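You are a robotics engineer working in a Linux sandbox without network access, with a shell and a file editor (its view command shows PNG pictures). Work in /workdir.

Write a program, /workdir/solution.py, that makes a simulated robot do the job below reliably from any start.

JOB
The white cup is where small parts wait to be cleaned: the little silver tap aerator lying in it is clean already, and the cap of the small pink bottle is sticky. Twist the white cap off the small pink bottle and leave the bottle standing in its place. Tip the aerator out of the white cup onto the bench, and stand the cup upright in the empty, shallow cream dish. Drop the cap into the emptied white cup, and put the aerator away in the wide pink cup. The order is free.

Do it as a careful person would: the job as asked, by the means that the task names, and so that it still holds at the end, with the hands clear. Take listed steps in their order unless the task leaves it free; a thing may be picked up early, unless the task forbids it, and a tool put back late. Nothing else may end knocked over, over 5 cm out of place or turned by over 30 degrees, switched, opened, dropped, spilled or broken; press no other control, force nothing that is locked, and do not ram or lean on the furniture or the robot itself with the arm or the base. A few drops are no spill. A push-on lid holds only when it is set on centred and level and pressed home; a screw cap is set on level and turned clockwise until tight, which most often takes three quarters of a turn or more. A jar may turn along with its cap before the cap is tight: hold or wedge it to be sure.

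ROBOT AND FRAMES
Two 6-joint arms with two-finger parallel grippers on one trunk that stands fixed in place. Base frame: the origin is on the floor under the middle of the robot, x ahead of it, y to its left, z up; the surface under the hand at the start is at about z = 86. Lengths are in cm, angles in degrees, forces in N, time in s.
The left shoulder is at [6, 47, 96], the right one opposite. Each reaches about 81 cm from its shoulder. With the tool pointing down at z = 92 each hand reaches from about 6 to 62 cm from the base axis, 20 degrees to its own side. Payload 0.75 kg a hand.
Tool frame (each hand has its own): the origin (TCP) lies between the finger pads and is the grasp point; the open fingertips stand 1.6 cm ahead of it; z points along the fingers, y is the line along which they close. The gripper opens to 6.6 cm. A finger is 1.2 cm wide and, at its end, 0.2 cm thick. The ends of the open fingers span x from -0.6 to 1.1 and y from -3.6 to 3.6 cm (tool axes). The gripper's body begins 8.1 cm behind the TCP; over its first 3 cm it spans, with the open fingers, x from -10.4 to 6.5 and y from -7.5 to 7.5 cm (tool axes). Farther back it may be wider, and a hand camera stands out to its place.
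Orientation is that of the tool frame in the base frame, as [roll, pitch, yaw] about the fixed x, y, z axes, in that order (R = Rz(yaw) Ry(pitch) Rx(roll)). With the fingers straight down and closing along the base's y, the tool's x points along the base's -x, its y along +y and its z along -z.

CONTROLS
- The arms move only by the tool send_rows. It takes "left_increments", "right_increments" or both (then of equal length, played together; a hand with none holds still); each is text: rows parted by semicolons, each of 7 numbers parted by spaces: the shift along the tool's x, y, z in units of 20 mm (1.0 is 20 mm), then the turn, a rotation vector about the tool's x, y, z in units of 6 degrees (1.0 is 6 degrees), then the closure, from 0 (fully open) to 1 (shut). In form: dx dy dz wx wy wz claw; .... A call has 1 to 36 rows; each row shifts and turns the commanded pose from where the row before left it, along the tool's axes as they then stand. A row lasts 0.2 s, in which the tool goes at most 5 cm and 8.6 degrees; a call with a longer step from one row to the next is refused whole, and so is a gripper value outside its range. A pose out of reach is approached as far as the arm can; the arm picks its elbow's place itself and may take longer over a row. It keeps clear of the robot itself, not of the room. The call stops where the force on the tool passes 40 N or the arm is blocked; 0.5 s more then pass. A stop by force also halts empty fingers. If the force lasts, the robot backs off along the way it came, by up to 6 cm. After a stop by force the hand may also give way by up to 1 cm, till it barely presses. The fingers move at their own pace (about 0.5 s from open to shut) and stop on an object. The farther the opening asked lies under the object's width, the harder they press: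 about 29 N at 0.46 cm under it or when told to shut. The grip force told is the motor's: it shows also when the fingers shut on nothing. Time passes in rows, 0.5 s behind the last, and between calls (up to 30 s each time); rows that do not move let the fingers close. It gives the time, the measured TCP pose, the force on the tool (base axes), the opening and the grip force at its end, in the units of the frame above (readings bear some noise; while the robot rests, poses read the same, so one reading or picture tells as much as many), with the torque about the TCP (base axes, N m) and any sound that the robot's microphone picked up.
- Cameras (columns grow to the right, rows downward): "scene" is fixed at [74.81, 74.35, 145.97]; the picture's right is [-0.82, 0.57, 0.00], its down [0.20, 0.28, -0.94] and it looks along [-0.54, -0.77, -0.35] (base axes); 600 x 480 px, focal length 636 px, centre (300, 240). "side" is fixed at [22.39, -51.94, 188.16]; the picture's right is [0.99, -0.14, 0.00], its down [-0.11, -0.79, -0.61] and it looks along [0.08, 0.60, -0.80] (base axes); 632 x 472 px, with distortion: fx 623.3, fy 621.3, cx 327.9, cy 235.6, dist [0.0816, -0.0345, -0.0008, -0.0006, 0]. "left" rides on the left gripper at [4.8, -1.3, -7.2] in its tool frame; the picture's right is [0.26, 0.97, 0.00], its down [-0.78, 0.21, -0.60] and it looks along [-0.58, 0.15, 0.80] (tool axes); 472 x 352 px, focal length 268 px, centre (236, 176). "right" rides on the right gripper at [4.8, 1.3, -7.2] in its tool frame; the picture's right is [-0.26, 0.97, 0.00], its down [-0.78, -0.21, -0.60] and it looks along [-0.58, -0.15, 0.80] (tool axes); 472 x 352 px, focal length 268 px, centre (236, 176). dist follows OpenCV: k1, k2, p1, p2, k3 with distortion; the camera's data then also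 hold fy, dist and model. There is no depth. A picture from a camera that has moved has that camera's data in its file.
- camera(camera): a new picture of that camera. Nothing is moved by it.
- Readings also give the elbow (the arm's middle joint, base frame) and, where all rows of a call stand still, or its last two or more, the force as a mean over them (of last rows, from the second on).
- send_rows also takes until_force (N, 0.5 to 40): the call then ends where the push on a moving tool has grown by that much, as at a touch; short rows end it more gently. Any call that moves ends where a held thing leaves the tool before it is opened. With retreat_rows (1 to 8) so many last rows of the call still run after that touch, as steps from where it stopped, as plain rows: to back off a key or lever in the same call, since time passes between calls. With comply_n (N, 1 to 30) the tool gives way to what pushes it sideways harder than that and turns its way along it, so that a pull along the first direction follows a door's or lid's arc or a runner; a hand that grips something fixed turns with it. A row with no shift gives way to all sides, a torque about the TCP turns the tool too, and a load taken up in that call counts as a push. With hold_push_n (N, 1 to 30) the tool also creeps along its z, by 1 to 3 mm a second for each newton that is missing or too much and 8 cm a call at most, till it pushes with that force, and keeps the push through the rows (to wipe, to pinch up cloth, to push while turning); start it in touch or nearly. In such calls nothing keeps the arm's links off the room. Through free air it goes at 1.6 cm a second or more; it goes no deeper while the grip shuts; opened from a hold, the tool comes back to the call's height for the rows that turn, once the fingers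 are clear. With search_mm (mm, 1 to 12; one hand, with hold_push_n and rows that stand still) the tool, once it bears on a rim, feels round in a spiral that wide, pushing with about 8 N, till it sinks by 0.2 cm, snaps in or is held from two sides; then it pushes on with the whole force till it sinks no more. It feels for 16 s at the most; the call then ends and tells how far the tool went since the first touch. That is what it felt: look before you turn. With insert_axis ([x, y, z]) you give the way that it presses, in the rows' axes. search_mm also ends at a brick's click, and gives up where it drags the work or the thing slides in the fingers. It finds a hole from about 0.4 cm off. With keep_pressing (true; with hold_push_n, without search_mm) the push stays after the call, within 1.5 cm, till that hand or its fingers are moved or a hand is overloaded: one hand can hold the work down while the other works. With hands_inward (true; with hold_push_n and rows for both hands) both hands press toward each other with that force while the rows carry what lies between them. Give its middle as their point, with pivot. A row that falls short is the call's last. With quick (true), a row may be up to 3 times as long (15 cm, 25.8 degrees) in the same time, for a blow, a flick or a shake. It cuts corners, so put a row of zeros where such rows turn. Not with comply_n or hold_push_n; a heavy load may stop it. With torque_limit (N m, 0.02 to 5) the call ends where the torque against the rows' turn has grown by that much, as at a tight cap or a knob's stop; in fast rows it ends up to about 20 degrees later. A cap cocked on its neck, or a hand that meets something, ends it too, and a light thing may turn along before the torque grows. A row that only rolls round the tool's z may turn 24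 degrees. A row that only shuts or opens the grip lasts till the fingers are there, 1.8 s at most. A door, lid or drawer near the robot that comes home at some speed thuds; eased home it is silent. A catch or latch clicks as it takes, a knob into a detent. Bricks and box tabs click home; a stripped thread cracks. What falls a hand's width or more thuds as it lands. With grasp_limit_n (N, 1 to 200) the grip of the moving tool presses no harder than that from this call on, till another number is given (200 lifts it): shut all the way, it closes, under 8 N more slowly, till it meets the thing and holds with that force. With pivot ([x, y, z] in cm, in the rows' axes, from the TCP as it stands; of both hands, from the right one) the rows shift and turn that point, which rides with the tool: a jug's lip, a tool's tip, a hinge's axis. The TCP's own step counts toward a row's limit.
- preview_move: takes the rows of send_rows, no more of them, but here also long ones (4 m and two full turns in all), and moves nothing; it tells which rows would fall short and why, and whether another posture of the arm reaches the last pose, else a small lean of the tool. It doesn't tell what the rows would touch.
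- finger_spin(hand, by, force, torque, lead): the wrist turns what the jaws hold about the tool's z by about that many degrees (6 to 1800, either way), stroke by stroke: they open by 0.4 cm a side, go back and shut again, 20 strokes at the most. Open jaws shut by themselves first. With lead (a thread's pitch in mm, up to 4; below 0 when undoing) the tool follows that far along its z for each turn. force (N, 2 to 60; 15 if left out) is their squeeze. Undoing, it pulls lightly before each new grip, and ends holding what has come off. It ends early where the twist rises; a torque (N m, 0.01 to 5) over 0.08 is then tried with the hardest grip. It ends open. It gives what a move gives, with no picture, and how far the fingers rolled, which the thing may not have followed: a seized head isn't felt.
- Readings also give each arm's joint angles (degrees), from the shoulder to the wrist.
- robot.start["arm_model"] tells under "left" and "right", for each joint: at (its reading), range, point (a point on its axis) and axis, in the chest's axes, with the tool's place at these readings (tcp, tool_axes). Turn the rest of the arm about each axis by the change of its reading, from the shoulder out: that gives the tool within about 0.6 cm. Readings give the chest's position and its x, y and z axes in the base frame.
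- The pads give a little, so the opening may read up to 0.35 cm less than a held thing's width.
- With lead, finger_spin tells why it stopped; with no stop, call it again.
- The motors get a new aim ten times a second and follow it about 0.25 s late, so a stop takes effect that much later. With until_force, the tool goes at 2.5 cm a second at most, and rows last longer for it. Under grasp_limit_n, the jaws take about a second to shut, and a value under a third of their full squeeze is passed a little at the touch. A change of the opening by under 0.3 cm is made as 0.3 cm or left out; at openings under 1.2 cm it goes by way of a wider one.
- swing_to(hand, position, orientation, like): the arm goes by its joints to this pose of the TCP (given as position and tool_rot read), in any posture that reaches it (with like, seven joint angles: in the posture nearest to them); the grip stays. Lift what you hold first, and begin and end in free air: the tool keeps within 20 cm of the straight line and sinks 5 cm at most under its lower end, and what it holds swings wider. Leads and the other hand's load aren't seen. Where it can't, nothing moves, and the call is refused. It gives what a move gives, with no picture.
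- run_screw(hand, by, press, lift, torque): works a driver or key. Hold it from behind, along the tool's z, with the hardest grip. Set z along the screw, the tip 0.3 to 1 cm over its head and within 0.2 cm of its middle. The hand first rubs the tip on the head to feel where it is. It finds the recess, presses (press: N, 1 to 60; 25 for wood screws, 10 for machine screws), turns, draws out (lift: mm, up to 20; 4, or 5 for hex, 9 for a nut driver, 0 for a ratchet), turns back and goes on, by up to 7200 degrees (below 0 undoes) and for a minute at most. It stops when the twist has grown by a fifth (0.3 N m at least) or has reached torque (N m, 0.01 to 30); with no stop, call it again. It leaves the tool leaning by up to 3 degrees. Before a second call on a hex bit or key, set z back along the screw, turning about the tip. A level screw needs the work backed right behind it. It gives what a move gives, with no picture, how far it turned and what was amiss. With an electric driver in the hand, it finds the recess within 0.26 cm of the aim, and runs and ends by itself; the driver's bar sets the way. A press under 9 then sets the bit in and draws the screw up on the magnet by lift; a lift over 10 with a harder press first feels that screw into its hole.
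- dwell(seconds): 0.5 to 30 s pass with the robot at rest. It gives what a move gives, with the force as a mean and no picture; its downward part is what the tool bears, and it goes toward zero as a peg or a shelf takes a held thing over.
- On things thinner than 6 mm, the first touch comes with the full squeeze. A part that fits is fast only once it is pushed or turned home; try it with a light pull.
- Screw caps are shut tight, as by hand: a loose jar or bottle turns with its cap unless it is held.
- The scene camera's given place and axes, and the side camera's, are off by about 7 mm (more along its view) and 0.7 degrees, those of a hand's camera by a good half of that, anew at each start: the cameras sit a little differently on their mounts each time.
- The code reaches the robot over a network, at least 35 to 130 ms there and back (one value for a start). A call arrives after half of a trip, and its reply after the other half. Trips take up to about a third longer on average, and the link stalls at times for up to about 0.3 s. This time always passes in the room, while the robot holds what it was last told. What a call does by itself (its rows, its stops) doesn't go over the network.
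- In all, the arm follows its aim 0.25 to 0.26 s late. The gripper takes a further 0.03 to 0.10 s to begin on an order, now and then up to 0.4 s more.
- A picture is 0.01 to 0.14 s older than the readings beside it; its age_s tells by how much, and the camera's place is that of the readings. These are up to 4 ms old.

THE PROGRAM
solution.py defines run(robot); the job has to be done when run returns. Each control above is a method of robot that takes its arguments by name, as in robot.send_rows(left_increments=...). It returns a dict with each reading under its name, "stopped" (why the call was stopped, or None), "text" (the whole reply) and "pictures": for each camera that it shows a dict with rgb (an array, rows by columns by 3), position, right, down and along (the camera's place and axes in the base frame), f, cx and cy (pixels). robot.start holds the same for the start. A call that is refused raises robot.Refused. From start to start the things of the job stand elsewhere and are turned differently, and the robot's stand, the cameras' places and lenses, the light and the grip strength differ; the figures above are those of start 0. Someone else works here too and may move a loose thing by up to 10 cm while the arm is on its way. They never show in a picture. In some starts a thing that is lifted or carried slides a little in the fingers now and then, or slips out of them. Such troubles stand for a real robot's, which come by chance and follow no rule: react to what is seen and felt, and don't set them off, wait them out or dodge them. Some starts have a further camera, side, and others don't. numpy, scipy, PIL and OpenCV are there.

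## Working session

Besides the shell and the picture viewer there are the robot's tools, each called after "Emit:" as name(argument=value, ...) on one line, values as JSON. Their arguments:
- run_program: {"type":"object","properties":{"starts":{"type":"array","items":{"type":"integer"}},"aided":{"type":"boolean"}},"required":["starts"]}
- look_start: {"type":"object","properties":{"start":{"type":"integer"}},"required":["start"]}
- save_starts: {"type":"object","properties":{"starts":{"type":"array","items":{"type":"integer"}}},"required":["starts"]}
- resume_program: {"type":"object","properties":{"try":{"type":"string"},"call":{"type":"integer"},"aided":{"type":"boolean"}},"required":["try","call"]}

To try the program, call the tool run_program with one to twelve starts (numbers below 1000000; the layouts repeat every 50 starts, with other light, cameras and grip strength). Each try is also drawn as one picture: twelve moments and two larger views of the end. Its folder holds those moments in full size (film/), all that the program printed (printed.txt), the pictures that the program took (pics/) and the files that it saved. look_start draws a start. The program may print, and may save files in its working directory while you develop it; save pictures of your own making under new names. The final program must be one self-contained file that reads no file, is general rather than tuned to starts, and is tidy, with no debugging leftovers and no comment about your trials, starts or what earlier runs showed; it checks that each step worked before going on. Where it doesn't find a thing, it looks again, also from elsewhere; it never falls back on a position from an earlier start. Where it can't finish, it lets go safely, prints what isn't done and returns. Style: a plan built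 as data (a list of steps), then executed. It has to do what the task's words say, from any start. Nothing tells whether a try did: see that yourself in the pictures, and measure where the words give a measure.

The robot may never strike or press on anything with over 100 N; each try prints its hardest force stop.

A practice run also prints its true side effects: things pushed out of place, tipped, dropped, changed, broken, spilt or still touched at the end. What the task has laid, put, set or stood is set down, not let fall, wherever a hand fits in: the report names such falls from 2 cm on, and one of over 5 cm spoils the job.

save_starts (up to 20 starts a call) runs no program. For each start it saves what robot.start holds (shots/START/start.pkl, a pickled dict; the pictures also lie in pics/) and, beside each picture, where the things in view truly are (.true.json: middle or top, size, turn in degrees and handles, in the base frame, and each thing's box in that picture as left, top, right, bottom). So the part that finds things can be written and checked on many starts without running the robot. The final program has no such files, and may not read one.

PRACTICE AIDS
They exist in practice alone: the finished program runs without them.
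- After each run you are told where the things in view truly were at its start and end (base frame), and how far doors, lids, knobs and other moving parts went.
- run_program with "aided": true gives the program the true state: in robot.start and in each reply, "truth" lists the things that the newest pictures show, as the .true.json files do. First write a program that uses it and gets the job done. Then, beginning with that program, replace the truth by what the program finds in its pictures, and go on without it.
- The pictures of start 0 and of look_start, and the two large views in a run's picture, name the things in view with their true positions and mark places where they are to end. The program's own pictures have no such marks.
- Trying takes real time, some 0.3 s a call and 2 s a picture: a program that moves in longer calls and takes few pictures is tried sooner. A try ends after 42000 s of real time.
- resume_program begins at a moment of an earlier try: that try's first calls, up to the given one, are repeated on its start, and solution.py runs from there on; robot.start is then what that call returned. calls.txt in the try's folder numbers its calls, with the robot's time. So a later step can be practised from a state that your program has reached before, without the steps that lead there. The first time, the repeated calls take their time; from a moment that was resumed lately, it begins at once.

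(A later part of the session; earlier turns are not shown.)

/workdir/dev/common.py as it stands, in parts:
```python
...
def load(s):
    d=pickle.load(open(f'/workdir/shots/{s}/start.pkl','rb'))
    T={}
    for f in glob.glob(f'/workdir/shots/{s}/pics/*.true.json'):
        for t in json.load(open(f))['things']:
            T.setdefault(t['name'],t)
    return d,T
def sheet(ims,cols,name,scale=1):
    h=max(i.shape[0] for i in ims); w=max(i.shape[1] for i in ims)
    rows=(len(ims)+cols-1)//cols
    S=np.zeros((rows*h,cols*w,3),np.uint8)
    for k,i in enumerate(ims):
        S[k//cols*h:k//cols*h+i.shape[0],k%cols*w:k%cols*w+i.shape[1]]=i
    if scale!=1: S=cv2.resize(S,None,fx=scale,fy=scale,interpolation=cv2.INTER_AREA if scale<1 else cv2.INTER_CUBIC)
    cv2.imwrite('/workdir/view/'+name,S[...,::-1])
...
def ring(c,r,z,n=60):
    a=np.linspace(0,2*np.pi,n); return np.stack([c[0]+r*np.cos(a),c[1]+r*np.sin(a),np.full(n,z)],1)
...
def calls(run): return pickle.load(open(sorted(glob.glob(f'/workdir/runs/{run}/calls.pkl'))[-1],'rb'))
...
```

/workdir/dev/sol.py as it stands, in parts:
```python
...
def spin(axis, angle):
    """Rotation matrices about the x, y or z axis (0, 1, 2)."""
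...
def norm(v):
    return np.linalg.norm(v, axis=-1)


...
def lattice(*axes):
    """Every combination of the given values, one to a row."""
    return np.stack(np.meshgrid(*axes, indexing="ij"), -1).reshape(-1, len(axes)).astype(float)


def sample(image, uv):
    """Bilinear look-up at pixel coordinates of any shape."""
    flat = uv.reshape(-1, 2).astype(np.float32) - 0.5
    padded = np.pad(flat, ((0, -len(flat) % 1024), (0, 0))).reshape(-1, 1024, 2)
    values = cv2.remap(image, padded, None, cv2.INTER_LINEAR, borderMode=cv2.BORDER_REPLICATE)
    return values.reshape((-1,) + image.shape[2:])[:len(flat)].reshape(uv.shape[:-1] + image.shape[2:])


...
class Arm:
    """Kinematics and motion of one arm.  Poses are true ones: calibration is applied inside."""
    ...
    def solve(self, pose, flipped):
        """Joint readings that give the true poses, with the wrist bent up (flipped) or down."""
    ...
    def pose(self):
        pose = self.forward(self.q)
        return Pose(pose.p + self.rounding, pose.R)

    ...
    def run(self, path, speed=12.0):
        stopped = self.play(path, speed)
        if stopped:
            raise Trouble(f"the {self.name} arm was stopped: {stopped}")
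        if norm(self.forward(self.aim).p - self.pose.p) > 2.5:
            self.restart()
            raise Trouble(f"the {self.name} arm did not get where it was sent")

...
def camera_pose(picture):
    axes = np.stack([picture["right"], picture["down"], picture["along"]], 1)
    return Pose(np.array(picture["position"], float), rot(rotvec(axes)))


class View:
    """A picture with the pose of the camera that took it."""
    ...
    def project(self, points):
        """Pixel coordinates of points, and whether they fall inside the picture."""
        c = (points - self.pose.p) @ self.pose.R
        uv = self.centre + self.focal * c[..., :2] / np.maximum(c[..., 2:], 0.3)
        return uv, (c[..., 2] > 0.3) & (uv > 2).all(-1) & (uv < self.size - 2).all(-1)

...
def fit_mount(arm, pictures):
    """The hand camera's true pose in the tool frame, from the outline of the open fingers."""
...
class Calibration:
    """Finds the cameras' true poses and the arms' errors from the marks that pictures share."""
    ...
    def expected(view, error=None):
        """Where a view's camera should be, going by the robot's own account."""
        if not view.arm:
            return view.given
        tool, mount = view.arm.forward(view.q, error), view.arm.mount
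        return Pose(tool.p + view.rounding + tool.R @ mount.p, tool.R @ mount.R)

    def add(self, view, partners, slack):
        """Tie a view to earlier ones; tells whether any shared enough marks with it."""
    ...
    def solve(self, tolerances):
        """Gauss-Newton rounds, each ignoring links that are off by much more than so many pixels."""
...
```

View /workdir/view/a.png

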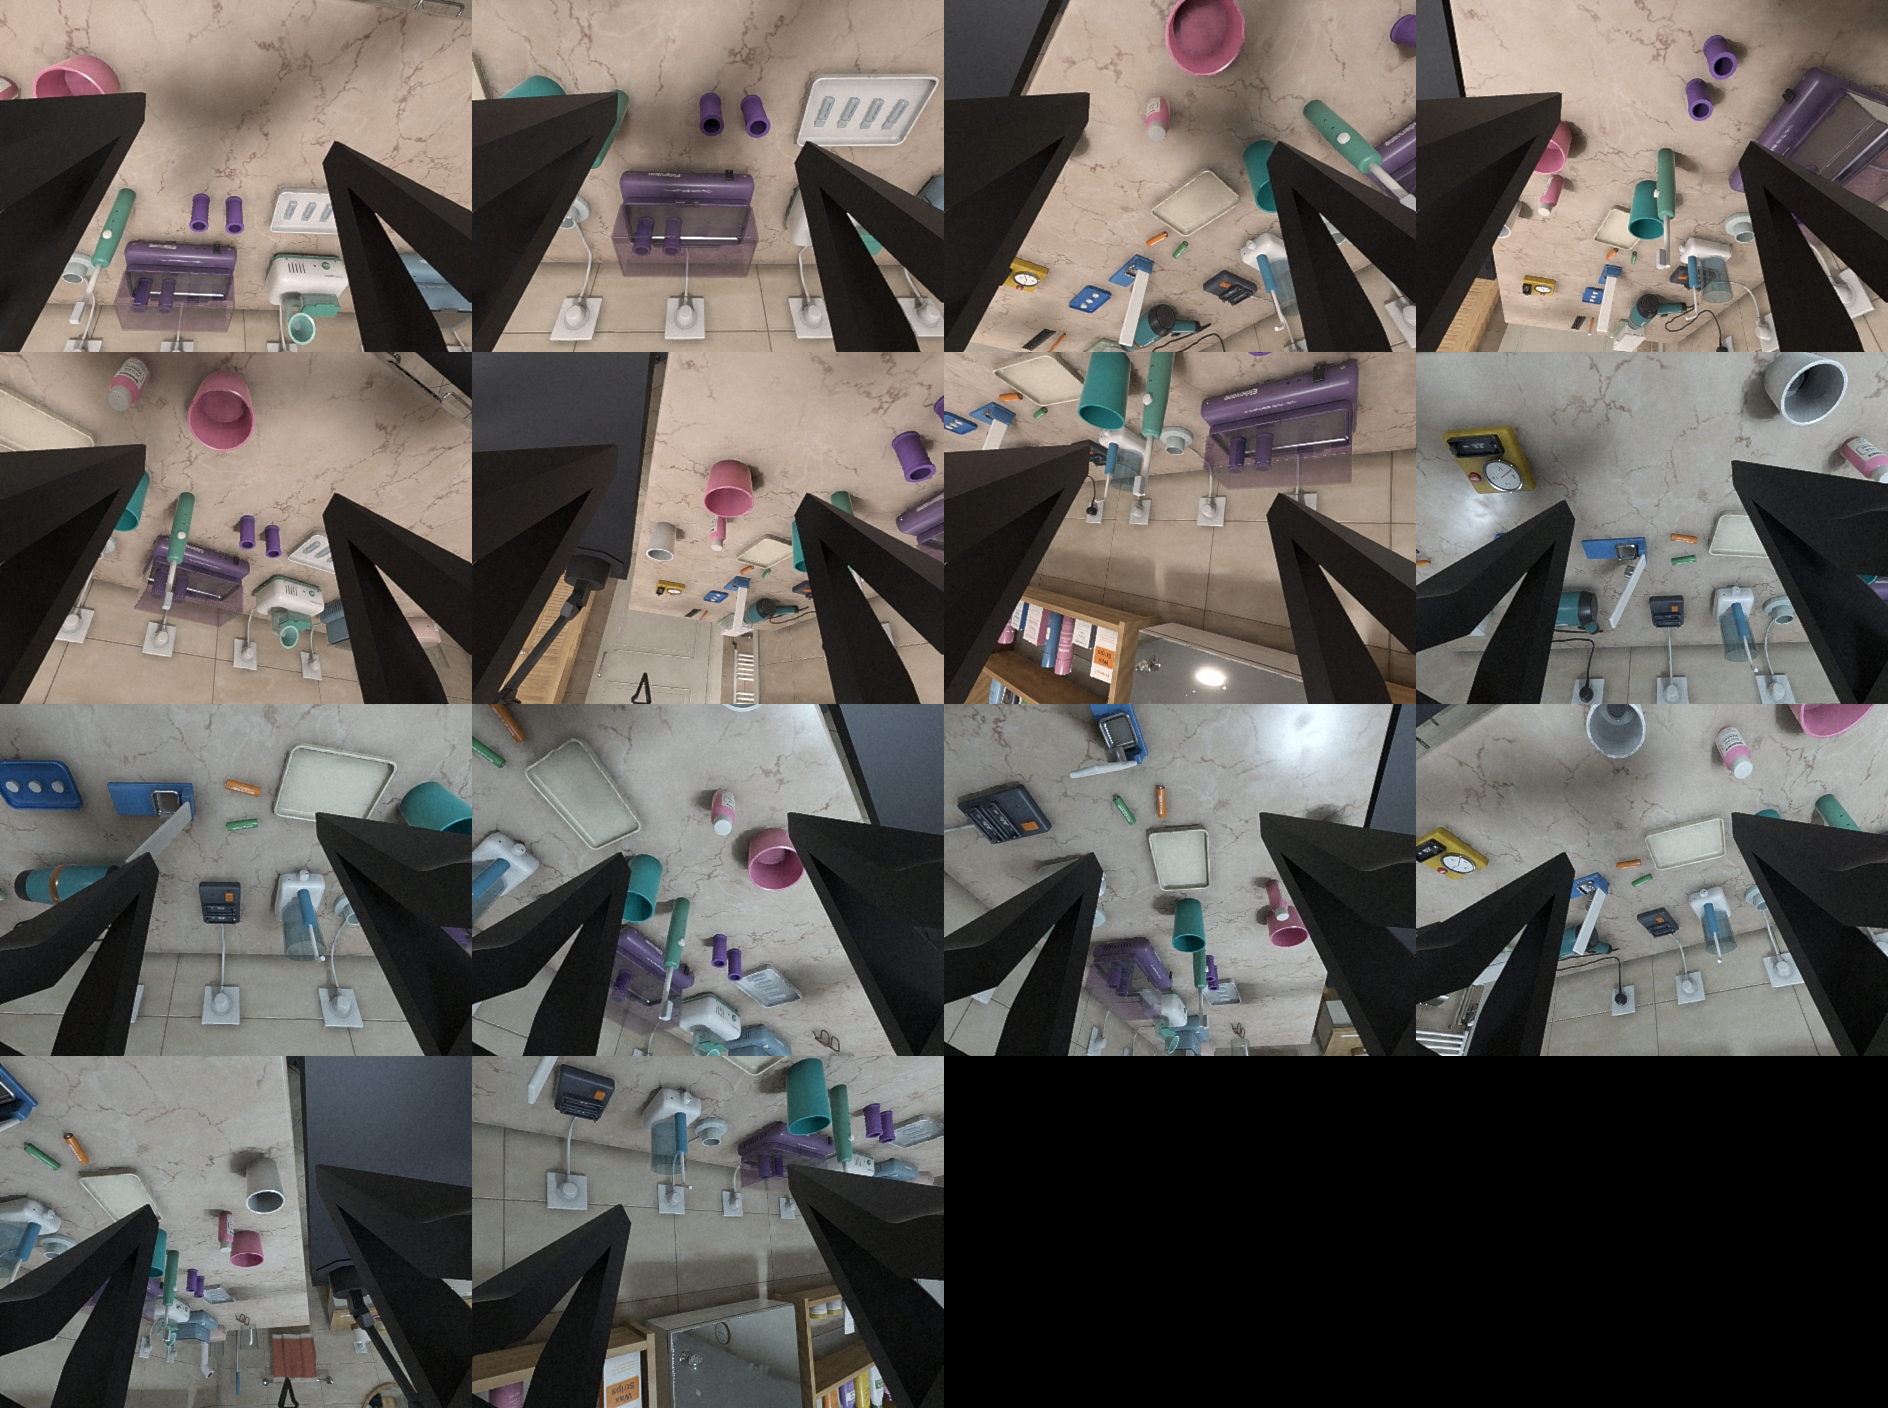

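View /workdir/start0/pics/000_side.png

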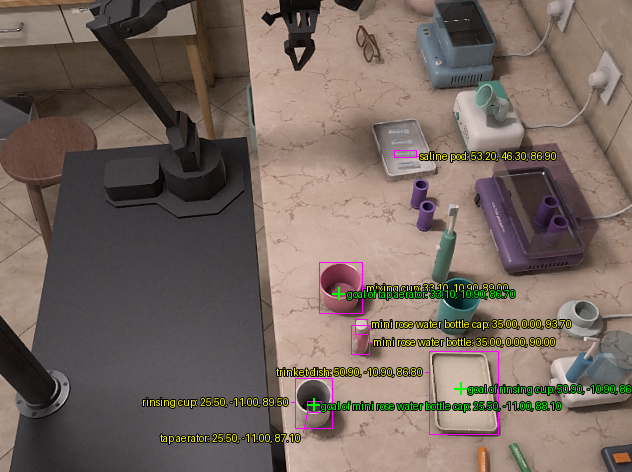

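View /workdir/start0/pics/000_scene.png

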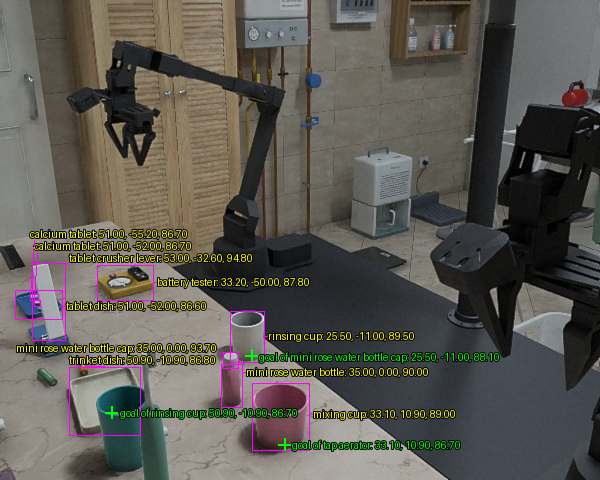

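```bash
cd /workdir/dev; python3 -c "
from common import *
for s in range(20):
    d,T=load(s)
    g=lambda n,k='middle':np.round(T[n].get('middle',T[n].get('top'))[:2],1).tolist() if n in T else None
    print(s,'bottle',g('mini rose water bottle'),'white',g('rinsing cup'),'pink',g('mixing cup'),'dish',g('trinket dish'),T['trinket dish'].get('turn') if 'trinket dish' in T else None,'aer',g('tap aerator'), np.round(d['pictures']['scene']['position']), np.round(d['pictures']['side']['position']))
d,T=load(0)
for n in T: print(T[n])
"
```

```text
Traceback (most recent call last):
  File "<string>", line 6, in <module>
    print(s,'bottle',g('mini rose water bottle'),'white',g('rinsing cup'),'pink',g('mixing cup'),'dish',g('trinket dish'),T['trinket dish'].get('turn') if 'trinket dish' in T else None,'aer',g('tap aerator'), np.round(d['pictures']['scene']['position']), np.round(d['pictures']['side']['position']))
                     ~^^^^^^^^^^^^^^^^^^^^^^^^^^
  File "<string>", line 5, in <lambda>
    g=lambda n,k='middle':np.round(T[n].get('middle',T[n].get('top'))[:2],1).tolist() if n in T else None
                                   ~~~~~~~~~~~~~~~~~~~~~~~~~~~~~~~~~~^^^^
TypeError: 'NoneType' object is not subscriptable
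```

```bash
cd /workdir/dev; python3 -c "
from common import *
d,T=load(0)
for n in T: print(T[n])
"; cat list.py
```

```text
{'name': 'mini rose water bottle', 'centre': [35.0, 0.0, 90.0], 'size': [3.0, 2.9, 8.0], 'yaw': -90.0, 'tilt': 0, 'foot_top_z': [86.0, 94.0], 'box': [351, 325, 369, 354]}
{'name': 'rinsing cup', 'centre': [25.5, -11.0, 89.5], 'size': [6.0, 6.0, 7.0], 'yaw': -115.0, 'tilt': 0, 'foot_top_z': [86.0, 93.0], 'box': [295, 378, 332, 428]}
{'name': 'care bench front strip', 'top': [33.0, 12.0, 86.0], 'size': [212.0, 24.0], 'yaw': -90.0}
{'name': 'trinket dish', 'centre': [50.9, -10.9, 86.8], 'size': [14.0, 10.0, 1.6], 'yaw': 81.0, 'tilt': 0, 'foot_top_z': [86.0, 87.6], 'box': [429, 351, 498, 434]}
{'name': 'mini rose water bottle cap', 'centre': [35.0, 0.0, 93.7], 'size': [2.2, 2.2, 1.5], 'yaw': -90.0, 'tilt': 0, 'foot_top_z': [92.9, 94.4], 'box': [355, 319, 367, 334]}
{'name': 'tap aerator', 'centre': [25.5, -11.0, 87.1], 'size': [2.4, 2.3, 1.4], 'yaw': -115.0, 'tilt': 0, 'foot_top_z': [86.4, 87.8], 'box': [307, 401, 321, 412]}
{'name': 'mixing cup', 'centre': [33.1, 10.9, 89.0], 'size': [8.0, 8.0, 6.0], 'yaw': 147.0, 'tilt': 0, 'foot_top_z': [86.0, 92.0], 'box': [319, 262, 362, 313]}
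{'name': 'battery tester spring contact', 'centre': [30.1, -47.6, 89.0], 'moves': 'slides', 'axis': [0.0, 1.0, 0.0], 'now': -0.0, 'shut_open': [0.0, 0.3]}
{'name': 'battery tester test button', 'centre': [34.8, -53.0, 88.2], 'handles': [[34.8, -53.0, 88.4]], 'moves': 'slides', 'axis': [0.0, 0.0, -1.0], 'now': -0.0, 'shut_open': [0.0, 0.2]}
{'name': 'battery tester', 'centre': [33.2, -50.0, 87.8], 'size': [9.0, 9.5, 3.6], 'yaw': -90.0, 'tilt': 0, 'foot_top_z': [86.0, 89.6]}
{'name': 'tablet crusher lever', 'centre': [53.0, -32.6, 94.8], 'handles': [[53.0, -34.4, 100.3]], 'moves': 'turns', 'axis': [1.0, 0.0, 0.0], 'pivot': [53.0, -30.6, 89.6], 'now': -70.0, 'shut_open': [-70.0, 8.0]}
{'name': 'calcium tablet', 'centre': [51.0, -48.8, 86.7], 'size': [1.6, 1.6, 0.7], 'yaw': -90.0, 'tilt': 0, 'foot_top_z': [86.4, 87.1]}
{'name': 'tablet dish', 'centre': [51.0, -52.0, 86.6], 'size': [11.0, 7.0, 1.2], 'yaw': -90.0, 'tilt': 0, 'foot_top_z': [86.0, 87.2]}
{'name': 'saline pod', 'centre': [53.2, 46.3, 86.9], 'size': [4.8, 1.4, 1.1], 'yaw': -3.0, 'tilt': 0, 'foot_top_z': [86.4, 87.5], 'box': [394, 150, 416, 157]}
from common import *
import sys
for s in sorted(int(x) for x in os.listdir('/workdir/shots')):
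    d,T=load(s)
    o=f"{s:2d} {'side' if 'side' in d['pictures'] else '    '} "
    for n in ['mini rose water bottle','mini rose water bottle cap','rinsing cup','tap aerator','mixing cup','trinket dish']:
        t=T.get(n)
        o+=f"| {t['centre']} {t['size']} " if t else '| none '
    print(o, T['trinket dish']['yaw'], T.get('care bench front strip'), d['left_position'],d['chest position'], np.round(d['pictures']['scene']['position']))
```

```bash
cd /workdir/dev; python3 -c "
from common import *
for s in range(20):
    d,T=load(s)
    g=lambda n:T[n]['centre'][:2] if n in T else None
    print(s,'B',g('mini rose water bottle'),'W',g('rinsing cup'),'P',g('mixing cup'),'D',g('trinket dish'),T['trinket dish'].get('yaw') if 'trinket dish' in T else None,'A',T.get('tap aerator',{}).get('centre'), np.round(d['pictures']['scene']['position']), np.round(d['pictures']['side']['position']))
"
```

```text
0 B [35.0, 0.0] W [25.5, -11.0] P [33.1, 10.9] D [50.9, -10.9] 81.0 A [25.5, -11.0, 87.1] [ 75.  74. 146.] [ 22. -52. 188.]
1 B [35.0, -5.0] W [39.1, -33.8] P [36.5, 7.7] D [51.3, -16.4] 171.0 A [39.1, -33.8, 87.1] [ 14. -86. 135.] [ 42.  64. 178.]
2 B [35.0, 0.0] W [35.9, -7.5] P [34.2, 17.3] D [53.5, -13.2] -173.0 A None [ 12. -87. 127.] [ 79.  54. 173.]
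3 B [40.0, -5.0] W [29.0, -28.7] P [42.7, 15.1] D [52.4, -15.3] -70.0 A [29.0, -28.7, 87.1] [ 60.  84. 141.] [ 75. -39. 187.]
4 B [40.0, 0.0] W [35.6, -9.5] P [43.9, 12.6] D [60.9, -10.3] -51.0 A None [ 70. -85. 136.] [ 51.  57. 186.]
5 B [35.0, 0.0] W [28.9, -17.7] P [36.0, 14.7] D [54.0, -11.0] 11.0 A None [ 57. -87. 131.] [ -8. -61. 165.]
6 B [40.0, -10.0] W [42.5, -22.1] P [40.0, 15.9] D [60.3, -20.2] -131.0 A [42.5, -22.1, 87.1] [ 77.  84. 127.] [ -3. -33. 188.]
7 B [40.0, -5.0] W [46.3, -14.1] P [39.8, 24.8] D [60.2, -16.0] -19.0 A [46.3, -14.1, 87.1] [ 77. -82. 136.] [ 71. -70. 216.]
8 B [40.0, -10.0] W [33.6, -31.2] P [44.8, 0.0] D [53.1, -22.9] -168.0 A [33.6, -31.2, 87.1] [ 62. -83. 143.] [ 61.  48. 188.]
9 B [40.0, -10.0] W [30.9, -17.7] P [46.4, 7.1] D [52.7, -20.6] 1.0 A [30.9, -17.7, 87.1] [-36. -50. 138.] [ 16. -50. 188.]
10 B [40.0, -10.0] W [40.3, -23.5] P [37.7, 3.1] D [62.4, -18.5] 3.0 A [40.3, -23.5, 87.1] [ 31. -88. 140.] [ -1. -42. 184.]
11 B [35.0, -5.0] W [30.7, -16.6] P [36.1, 7.8] D [48.3, -14.9] -93.0 A None [ 11. -87. 133.] [ -9.  61. 168.]
12 B [35.0, -5.0] W [41.9, -25.1] P [39.0, 18.9] D [56.9, -17.0] -89.0 A [41.9, -25.1, 87.1] [ 68. -82. 137.] [ 33. -60. 183.]
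13 B [40.0, -5.0] W [34.3, -30.2] P [37.1, 20.9] D [60.0, -18.5] 179.0 A [34.3, -30.2, 87.1] [ 76.  79. 146.] [ 76. -47. 184.]
14 B [40.0, -10.0] W [32.7, -16.0] P [48.8, -1.0] D [56.2, -21.4] -84.0 A [32.7, -16.0, 87.1] [ 80. -80. 128.] [ 25. -63. 179.]
15 B [35.0, -10.0] W [35.5, -22.3] P [43.8, 8.5] D [56.4, -20.4] 19.0 A [35.5, -22.3, 87.1] [ 17.  -6. 203.] [-21. -41. 171.]
16 B [35.0, -5.0] W [41.4, -32.2] P [38.0, 21.1] D [45.3, -17.3] 14.0 A [41.4, -32.2, 87.1] [ 71.  79. 137.] [-15. -53. 171.]
17 B [40.0, -5.0] W [29.3, -11.1] P [42.4, 7.5] D [50.8, -16.3] -81.0 A None [   0. -120.  133.] [ 43.  76. 164.]
18 B [40.0, 0.0] W [36.0, -22.7] P [44.2, 8.6] D [57.6, -7.9] 179.0 A None [ 55. -85. 143.] [  5.  56. 179.]
19 B [35.0, 0.0] W [24.5, -24.4] P [30.5, 17.6] D [46.2, -10.0] 171.0 A [24.5, -24.4, 87.1] [ 68.  82. 130.] [ 14. -51. 187.]
```

```bash
cd /workdir/dev; cat > off.py <<'EOF'
"""offline harness: rebuild arms/views/calibration from a logged run"""
import importlib, pickle, sys, os, subprocess, types
subprocess.run('cat src/*.py > sol.py', shell=True, cwd='/workdir/dev')
import sol
from sol import *
from common import load, sheet, calls, ring, poly
np.set_printoptions(precision=2, suppress=True, linewidth=200)
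class Stub:
    def __init__(s, start): s.start = start
def rebuild(run, upto=None, fixed=('scene','side')):
    start, cs = calls(run)
    robot = Stub(start); arms = {n: Arm(robot, n) for n in ('left', 'right')}
    views = []
    for name in fixed:
        if name in start['pictures']:
            p = start['pictures'][name]; v = View(p, camera_pose(p)); v.given = v.pose; v.call = 0; views.append(v)
    pics = {n: [] for n in arms}
    for k, (n, kw, r) in enumerate(cs[:upto]):
        if n == 'camera':
            c = kw['camera']
            if c in arms:
                v = View(r['pictures'][c], None, arms[c]); v.call = k+1; views.append(v)
                if len(pics[c]) < 6: pics[c].append((r['pictures'][c], arms[c].reading))
        elif 'left_position' in r:
            for a in arms.values(): a.reading = r
    for n, a in arms.items():
        a.reading = pics[n][-1][1]; a.mount = fit_mount(a, [p for p, _ in pics[n]])
    cal = Calibration(list(arms.values()))
    for v in views:
        v.pose = cal.expected(v); cal.add(v, list(cal.views), 6)
    cal.solve([20, 10, 5, 3, 2, 1, 1, 1])
    return start, arms, cal
def truth(s):
    return load(s)[1]
EOF
cat > t1.py <<'EOF'
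from off import *
ims=[]
for s in (0,7,8):
    start,arms,cal=rebuild(f'005_start{s}')
    pickle.dump((start,arms,cal),open(f'/tmp/cal{s}.pkl','wb'))
    T=truth(s)
    for name in ('rinsing cup','mini rose water bottle','mixing cup','trinket dish'):
        c=np.array(T[name]['centre']); got=[]
        for v in cal.views:
            uv,ok=v.project(c)
            if ok and v.rgb[int(uv[1]),int(uv[0])].mean()>45: got.append((norm(c-v.pose.p)/v.focal,v,uv))
        got.sort(key=lambda g:g[0])
        row=[]
        for d,v,uv in got[:8]:
            r=int((9 if 'dish' in name else 6)/d)
            im=cv2.getRectSubPix(v.rgb,(2*r,2*r),tuple(uv))
            row.append(cv2.resize(im,(200,200),interpolation=cv2.INTER_CUBIC))
        ims+=row+[np.zeros((200,200,3),np.uint8)]*(8-len(row))
sheet(ims[:64],8,'a.png')
EOF
python3 t1.py
```

```text
(no output)
```

View /workdir/view/a.png

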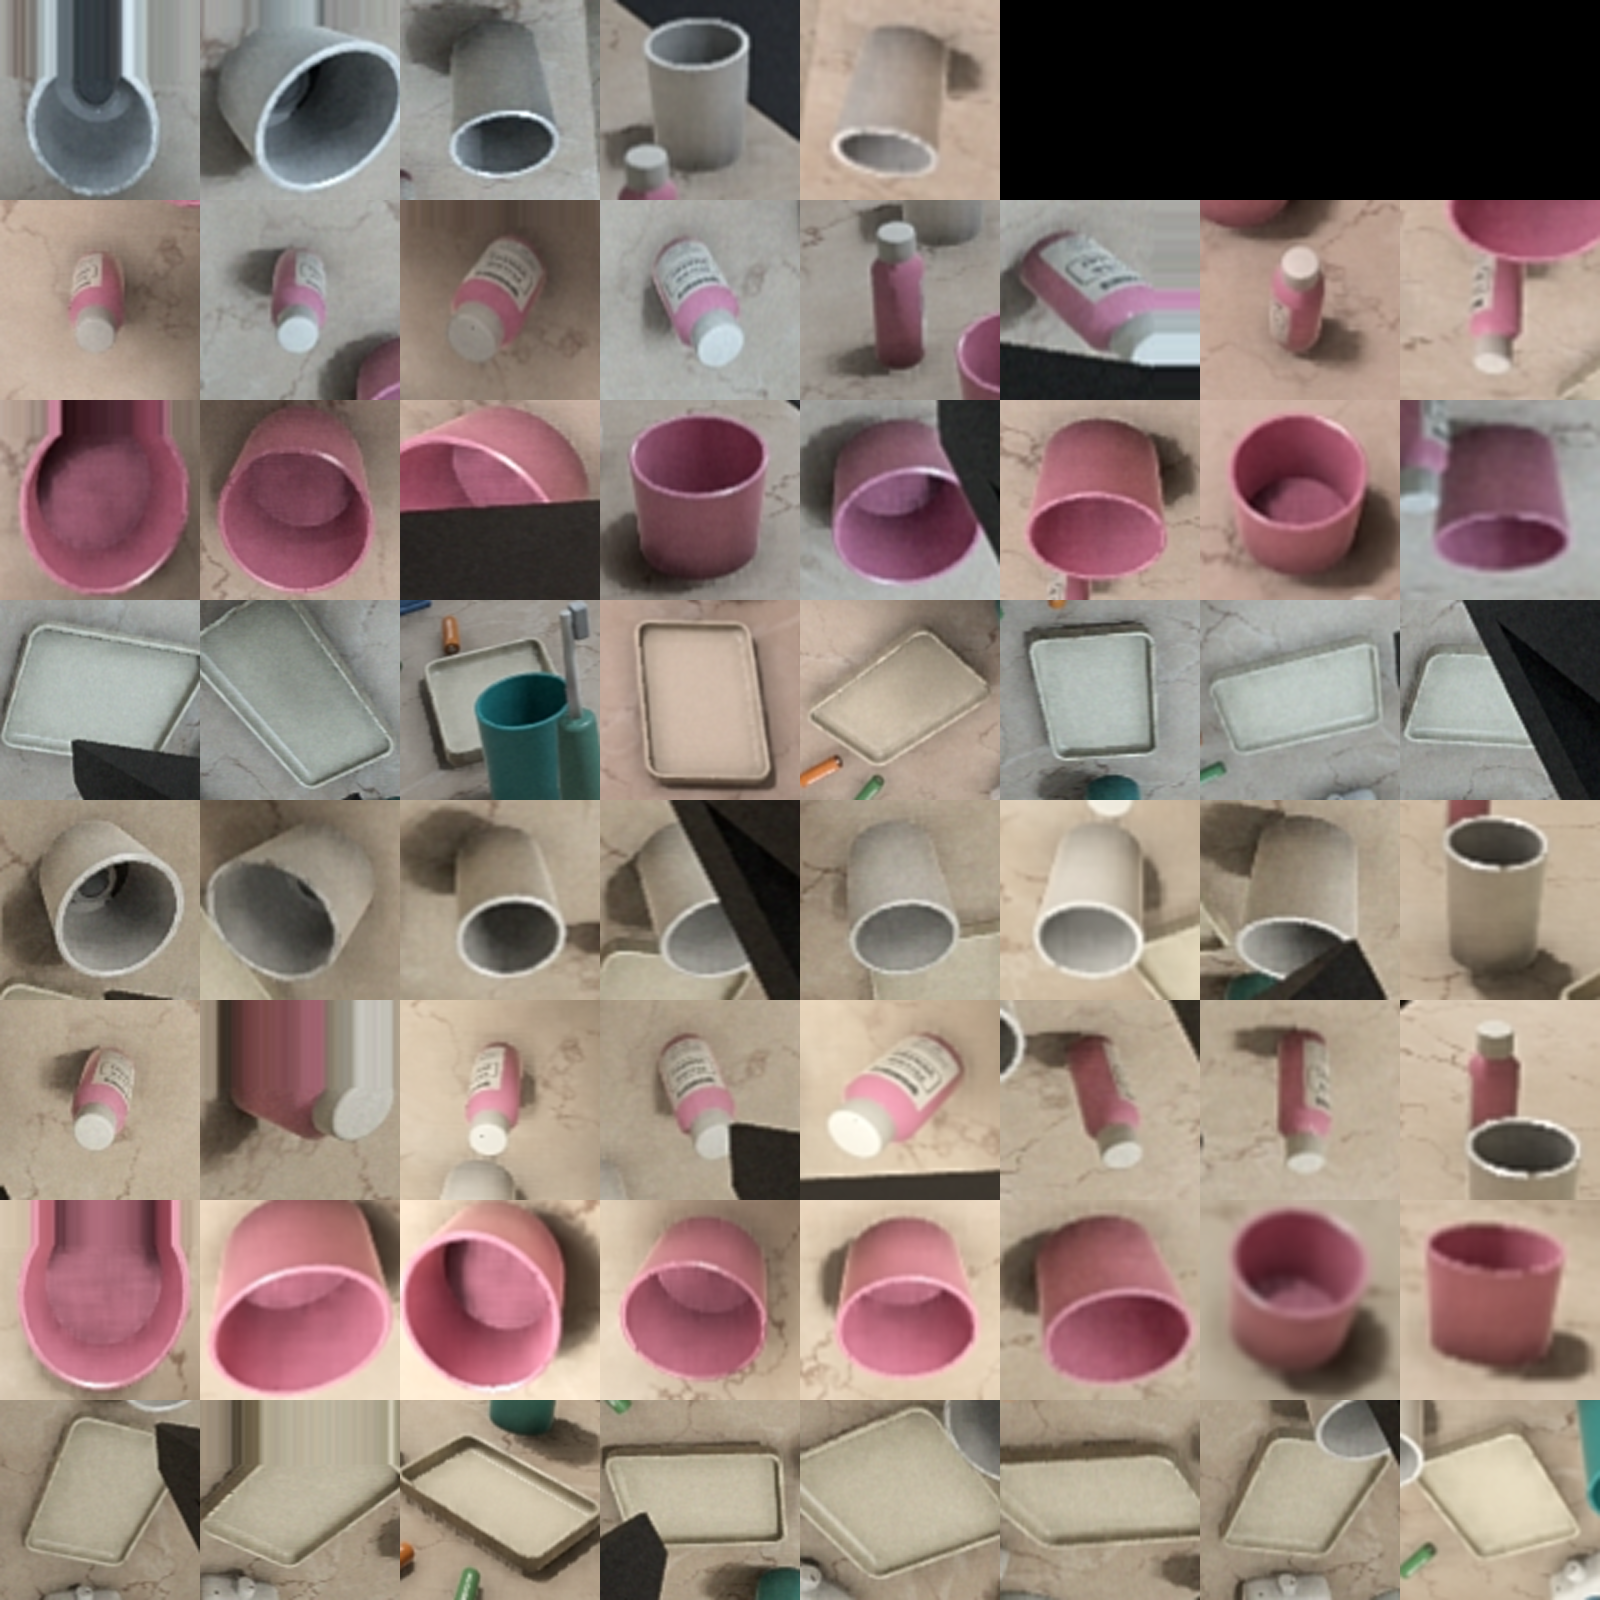

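```bash
cd /workdir/dev; cat > t2.py <<'EOF'
from off import *
def rrect(a,b,r,n=80):
    t=np.linspace(0,2*np.pi,4*n,endpoint=False)
    pts=[]
    for k,(sx,sy) in enumerate([(1,1),(-1,1),(-1,-1),(1,-1)]):
        for u in np.linspace(0,np.pi/2,6)+k*np.pi/2: pts.append([sx*(a-r)+r*np.cos(u),sy*(b-r)+r*np.sin(u)])
    pts=np.array(pts+pts[:1]); d=np.r_[0,np.cumsum(norm(np.diff(pts,axis=0)))]
    s=np.linspace(0,d[-1],n,endpoint=False)
    return np.stack([np.interp(s,d,pts[:,0]),np.interp(s,d,pts[:,1])],1)
from scipy.optimize import minimize
for s in (0,7,8):
    start,arms,cal=pickle.load(open(f'/tmp/cal{s}.pkl','rb')); T=truth(s)
    for v in cal.views:
        v.shade=cv2.GaussianBlur(np.log(v.rgb.astype(np.float32)+8),(0,0),0.7)
        L=v.shade.mean(-1); v.ridge=np.clip(cv2.morphologyEx(L,cv2.MORPH_TOPHAT,np.ones((7,7))),0,0.3)
        P=np.c_[lattice(np.arange(27,55,1.),np.arange(-45,45,1.)),]; P=np.c_[P,np.full(len(P),86.)]
        uv,ok=v.project(P); c=sample(v.shade,uv)[ok]; c=c[c.mean(1)>4.1]; v.bench=np.median(c,0) if len(c)>20 else None
    print('bench',[ (v.bench-[v.bench[1],0,v.bench[1]]).round(2).tolist() for v in cal.views if v.bench is not None])
    def sc(P):
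        t=0
        for v in cal.views:
            uv,ok=v.project(P); t+=(sample(v.ridge,uv)*ok).mean()
        return -t
    for n,r,z in (('rinsing cup',2.85,93),('mixing cup',3.85,92)):
        c=T[n]['centre']
        best=min(lattice(np.arange(-.6,.7,.15),np.arange(-.6,.7,.15)),key=lambda d:sc(ring(c[:2]+d,r,z)))
        x=minimize(lambda x:sc(ring(x[:2],x[2],x[3])),[*(c[:2]+best),r,z],method='Nelder-Mead',options=dict(initial_simplex=np.array([*(c[:2]+best),r,z])+np.vstack([np.zeros(4),.1*np.eye(4)]))).x
        print(s,n,x-[c[0],c[1],0,0])
    t=T['trinket dish']; c=t['centre']
    f=lambda x:sc(np.c_[rrect(*x[3:6])@spin(2,x[2]*10)[:2,:2].T+x[:2],np.full(80,x[6])])
    best=min(lattice(np.arange(-.6,.7,.15),np.arange(-.6,.7,.15)),key=lambda d:f([*(c[:2]+d),t['yaw']/10,6.85,4.85,1.2,87.6]))
    x0=np.array([*(c[:2]+best),t['yaw']/10,6.85,4.85,1.2,87.6])
    x=minimize(f,x0,method='Nelder-Mead',options=dict(initial_simplex=x0+np.vstack([np.zeros(7),.1*np.eye(7)]))).x
    print(s,'dish',x-[c[0],c[1],t['yaw']/10,0,0,0,0])
    for n,P in (('dish',np.array(c)+[0,0,-.4]),('cap',np.array(T['mini rose water bottle cap']['centre'])+[0,0,.7]),('shoulder',np.array(T['mini rose water bottle']['centre'])+[0,0,1]),('pink',np.array(T['mixing cup']['centre'])),('white',np.array(T['rinsing cup']['centre'])+[0,0,3.3]),('lever',np.array(T['mini rose water bottle']['centre'])+[18,-33,6])):
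        o=[]
        for v in cal.views:
            uv,ok=v.project(P)
            if ok and v.bench is not None:
                d=sample(v.shade,uv[None]+lattice([-1,0,1],[-1,0,1])).mean(0)-v.bench
                if d[1]>-1.2: o.append('(%.2f %.2f|%.1f)'%(d[0]-d[1],d[2]-d[1],d[1]))
        print('  ',n,' '.join(o))
EOF
python3 t2.py
```

```text
bench [[0.04, 5.03, -0.05], [0.14, 5.13, -0.09], [0.11, 5.08, -0.09], [0.11, 5.06, -0.09], [0.11, 5.15, -0.09], [0.11, 5.23, -0.1], [0.11, 5.11, -0.09], [0.11, 5.18, -0.09], [0.11, 5.15, -0.09], [-0.0, 5.09, -0.02], [-0.01, 5.07, -0.02], [-0.01, 5.14, -0.02], [-0.01, 5.16, -0.02], [0.0, 5.07, -0.02], [-0.0, 5.11, -0.02], [-0.01, 5.1, -0.02]]
0 rinsing cup [-0.1  -0.13  2.89 93.05]
0 mixing cup [-0.14 -0.01  3.88 92.02]
0 dish [-0.09 -0.07  0.04  6.87  4.87  1.17 87.61]
   dish (-1.15 0.12|-0.6) (-0.04 -0.00|0.1) (-0.03 -0.03|0.1) (-0.04 0.00|0.2) (-0.04 -0.01|0.2) (-0.04 -0.01|0.2) (-0.05 -0.01|0.2) (-0.05 -0.01|0.2) (-0.04 -0.00|0.2) (-0.03 -0.03|-0.1) (-0.04 -0.01|0.1) (-0.05 -0.01|0.3) (-0.05 -0.00|0.2)
   cap (-0.07 0.06|0.2) (-0.07 0.05|0.2) (-0.07 0.05|0.0) (-0.06 0.05|0.2) (-0.07 0.03|-0.2) (-0.07 0.05|0.2) (-0.07 0.05|0.2) (-0.06 0.05|0.2) (-0.08 0.05|0.3) (-0.06 0.05|0.2)
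   shoulder (0.36 0.23|-0.5) (0.15 0.09|-0.4) (0.11 0.11|-0.3) (0.37 0.25|-0.5) (0.24 0.17|-0.4) (0.33 0.24|-0.3) (0.33 0.24|-0.2) (0.05 0.07|-0.2) (0.40 0.17|-0.8) (0.25 0.21|-0.0) (0.37 0.20|-0.6)
   pink (0.35 0.20|-0.5) (0.39 0.28|-0.6) (0.39 0.28|-0.4) (0.38 0.27|-0.6) (0.42 0.29|-0.8) (0.43 0.28|-0.7) (0.40 0.30|-0.6) (0.37 0.19|-0.6) (0.39 0.17|-0.6)
   white (-0.09 0.09|-0.6) (-0.09 0.09|-0.3) (-0.11 0.07|-1.0) (-0.10 0.09|-0.5) (-0.09 0.05|-0.9)
   lever (-0.07 0.07|0.2) (-0.06 0.06|0.2) (-0.06 0.06|0.2) (-0.06 0.05|0.1) (0.02 0.01|-1.0) (-0.07 0.06|0.2) (-0.04 0.02|-0.2) (-0.05 0.05|0.1) (-0.07 0.06|0.2)
bench [[0.09, 5.22, -0.13], [0.06, 5.2, -0.11], [0.1, 5.3, -0.13], [0.11, 5.19, -0.13], [0.09, 5.28, -0.14], [0.09, 5.41, -0.13], [0.09, 5.33, -0.13], [0.09, 5.38, -0.12], [0.08, 5.28, -0.12], [0.09, 5.1, -0.14], [0.08, 5.04, -0.14], [0.09, 5.2, -0.13], [0.08, 5.2, -0.12], [0.09, 5.07, -0.14], [0.08, 5.19, -0.12], [0.08, 5.17, -0.13]]
7 rinsing cup [-0.37  0.06  2.88 93.01]
7 mixing cup [-0.53  0.1   3.9  92.15]
7 dish [-0.38  0.12  0.07  6.85  4.85  1.14 87.62]
   dish (-0.03 0.00|0.1) (-0.04 -0.00|0.1) (-0.04 0.01|0.1) (-1.39 0.07|-1.2) (-0.04 -0.00|0.1) (-0.03 0.00|0.2) (-0.04 0.01|0.1) (-0.04 0.02|0.2) (-0.04 0.00|0.1) (-0.03 0.00|0.1) (-0.05 0.01|0.2) (-0.04 -0.01|0.1) (-0.03 0.01|0.1)
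   cap (-0.06 0.06|0.2) (-0.06 0.06|0.1) (-0.07 0.08|0.2) (-0.08 0.08|0.2) (-0.07 0.07|0.2) (-0.07 0.07|0.2) (-0.07 0.09|0.2) (-0.07 0.07|0.2) (-0.06 0.07|0.2) (-0.08 0.09|0.2) (-0.07 0.06|0.2)
   shoulder (0.42 0.13|-0.8) (0.31 0.05|-0.8) (0.19 0.17|-0.1) (0.35 0.21|-0.4) (0.21 0.20|-0.1) (0.31 0.21|-0.3) (0.34 0.17|-0.6) (0.01 0.04|-0.2) (0.41 0.14|-0.8) (0.18 0.18|-0.0) (0.39 0.19|-0.6)
   pink (0.40 0.11|-0.6) (0.38 0.24|-0.6) (0.42 0.27|-0.8) (0.35 0.25|-0.4) (0.37 0.26|-0.5) (0.39 0.26|-0.6) (0.40 0.27|-0.6) (0.38 0.24|-0.5) (0.41 0.12|-0.6) (0.40 0.12|-0.6)
   white (-0.03 0.02|-1.0) (-0.07 0.09|-0.3) (-0.07 0.07|-0.3) (-0.07 0.07|-0.2) (-0.07 0.08|-0.3) (-0.07 0.07|-0.6) (-0.07 0.08|-0.7) (-0.05 0.03|-1.2) (-0.08 0.08|-0.2) (-0.07 0.07|-0.5)
   lever (-0.02 0.00|-0.4) (-0.05 0.05|0.1) (-0.06 0.08|0.2) (-0.06 0.07|0.1) (-0.06 0.07|0.1) (-0.05 0.07|0.1) (-0.06 0.09|0.1) (-0.06 0.07|0.1) (-0.06 0.08|0.2) (-0.07 0.07|0.1)
bench [[0.07, 5.36, -0.04], [0.08, 5.29, -0.07], [0.08, 5.21, -0.07], [0.09, 5.19, -0.08], [0.08, 5.24, -0.07], [0.07, 5.25, -0.07], [0.07, 5.32, -0.07], [0.07, 5.27, -0.07], [0.08, 5.23, -0.07], [0.08, 5.21, -0.06], [0.09, 5.21, -0.06], [0.08, 5.28, -0.06], [0.07, 5.18, -0.06], [0.1, 5.21, -0.06], [0.08, 5.28, -0.06], [0.08, 5.29, -0.05]]
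8 rinsing cup [-0.12 -0.06  2.89 93.03]
8 mixing cup [-0.22  0.04  3.89 92.07]
8 dish [-0.15  0.05 -0.01  6.86  4.85  1.03 87.66]
   dish (-0.04 -0.00|0.1) (-0.04 -0.01|0.1) (-0.04 -0.00|0.1) (-0.04 -0.00|0.1) (-0.04 -0.00|0.1) (-0.05 -0.00|0.1) (-0.04 0.00|0.1) (-0.05 0.01|0.2) (-0.02 -0.02|-0.1) (-0.04 0.01|0.1) (-0.06 -0.00|0.1) (-0.03 -0.00|0.1)
   cap (-0.06 0.05|0.1) (-0.06 0.05|0.1) (-0.07 0.05|0.2) (-0.06 0.05|0.2) (-0.06 0.06|0.1) (-0.05 0.05|0.1) (-0.05 0.04|0.0) (-0.06 0.05|0.1) (-0.08 0.06|0.2) (-0.05 0.05|0.1)
   shoulder (0.43 0.14|-0.8) (0.27 0.15|-0.4) (0.25 0.20|-0.2) (0.33 0.20|-0.4) (0.24 0.20|-0.2) (0.28 0.18|-0.3) (-0.03 0.04|-0.0) (0.38 0.17|-0.6) (0.19 0.18|-0.1) (0.32 0.18|-0.4)
   pink (0.40 0.14|-0.7) (0.40 0.26|-0.6) (0.39 0.27|-0.5) (0.46 0.27|-1.0) (0.42 0.24|-0.6) (0.31 0.17|-0.9) (0.34 0.16|-0.4) (0.40 0.28|-0.5) (0.41 0.26|-0.6) (0.39 0.22|-0.6) (0.34 0.21|-0.8) (0.38 0.18|-0.6)
   white (-0.03 0.03|-1.1) (-0.05 0.06|-0.6) (-0.07 0.07|-0.3) (-0.06 0.06|-0.2) (-0.06 0.07|-0.1) (-0.06 0.07|-0.6) (-0.04 0.05|-1.1)
   lever (-0.02 0.02|-0.4) (-0.05 0.05|0.1) (-0.06 0.05|0.2) (-0.06 0.05|0.1) (-0.06 0.05|0.1) (-0.06 0.05|0.1) (-0.05 0.05|0.1) (-0.07 0.05|0.1)
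```

```bash
cd /workdir/dev; cat > t3.py <<'EOF'
from off import *
ims=[]
for s,ks in ((0,(1,4,9,11,13)),(7,(0,4,9,11,13)),(8,(1,4,9,11,13))):
    start,arms,cal=pickle.load(open(f'/tmp/cal{s}.pkl','rb'))
    for k in ks[:4]:
        v=cal.views[k]
        sh=np.log(cv2.GaussianBlur(v.rgb.astype(np.float32),(0,0),1.2)+8)
        P=lattice(np.arange(27,55,1.),np.arange(-45,45,1.),[86])
        uv,ok=v.project(P); c=sample(sh,uv)[ok]; c=c[c.mean(1)>4.1]; d=sh-np.median(c,0)
        a,b=d[...,0]-d[...,1],d[...,2]-d[...,1]
        im=np.clip(128+np.stack([a*1200,-(a+b)*600,b*1200],-1),0,255).astype(np.uint8)
        ims.append(cv2.resize(im,(472,352)))
sheet(ims,4,'a.png')
EOF
python3 t3.py
```

```text
(no output)
```

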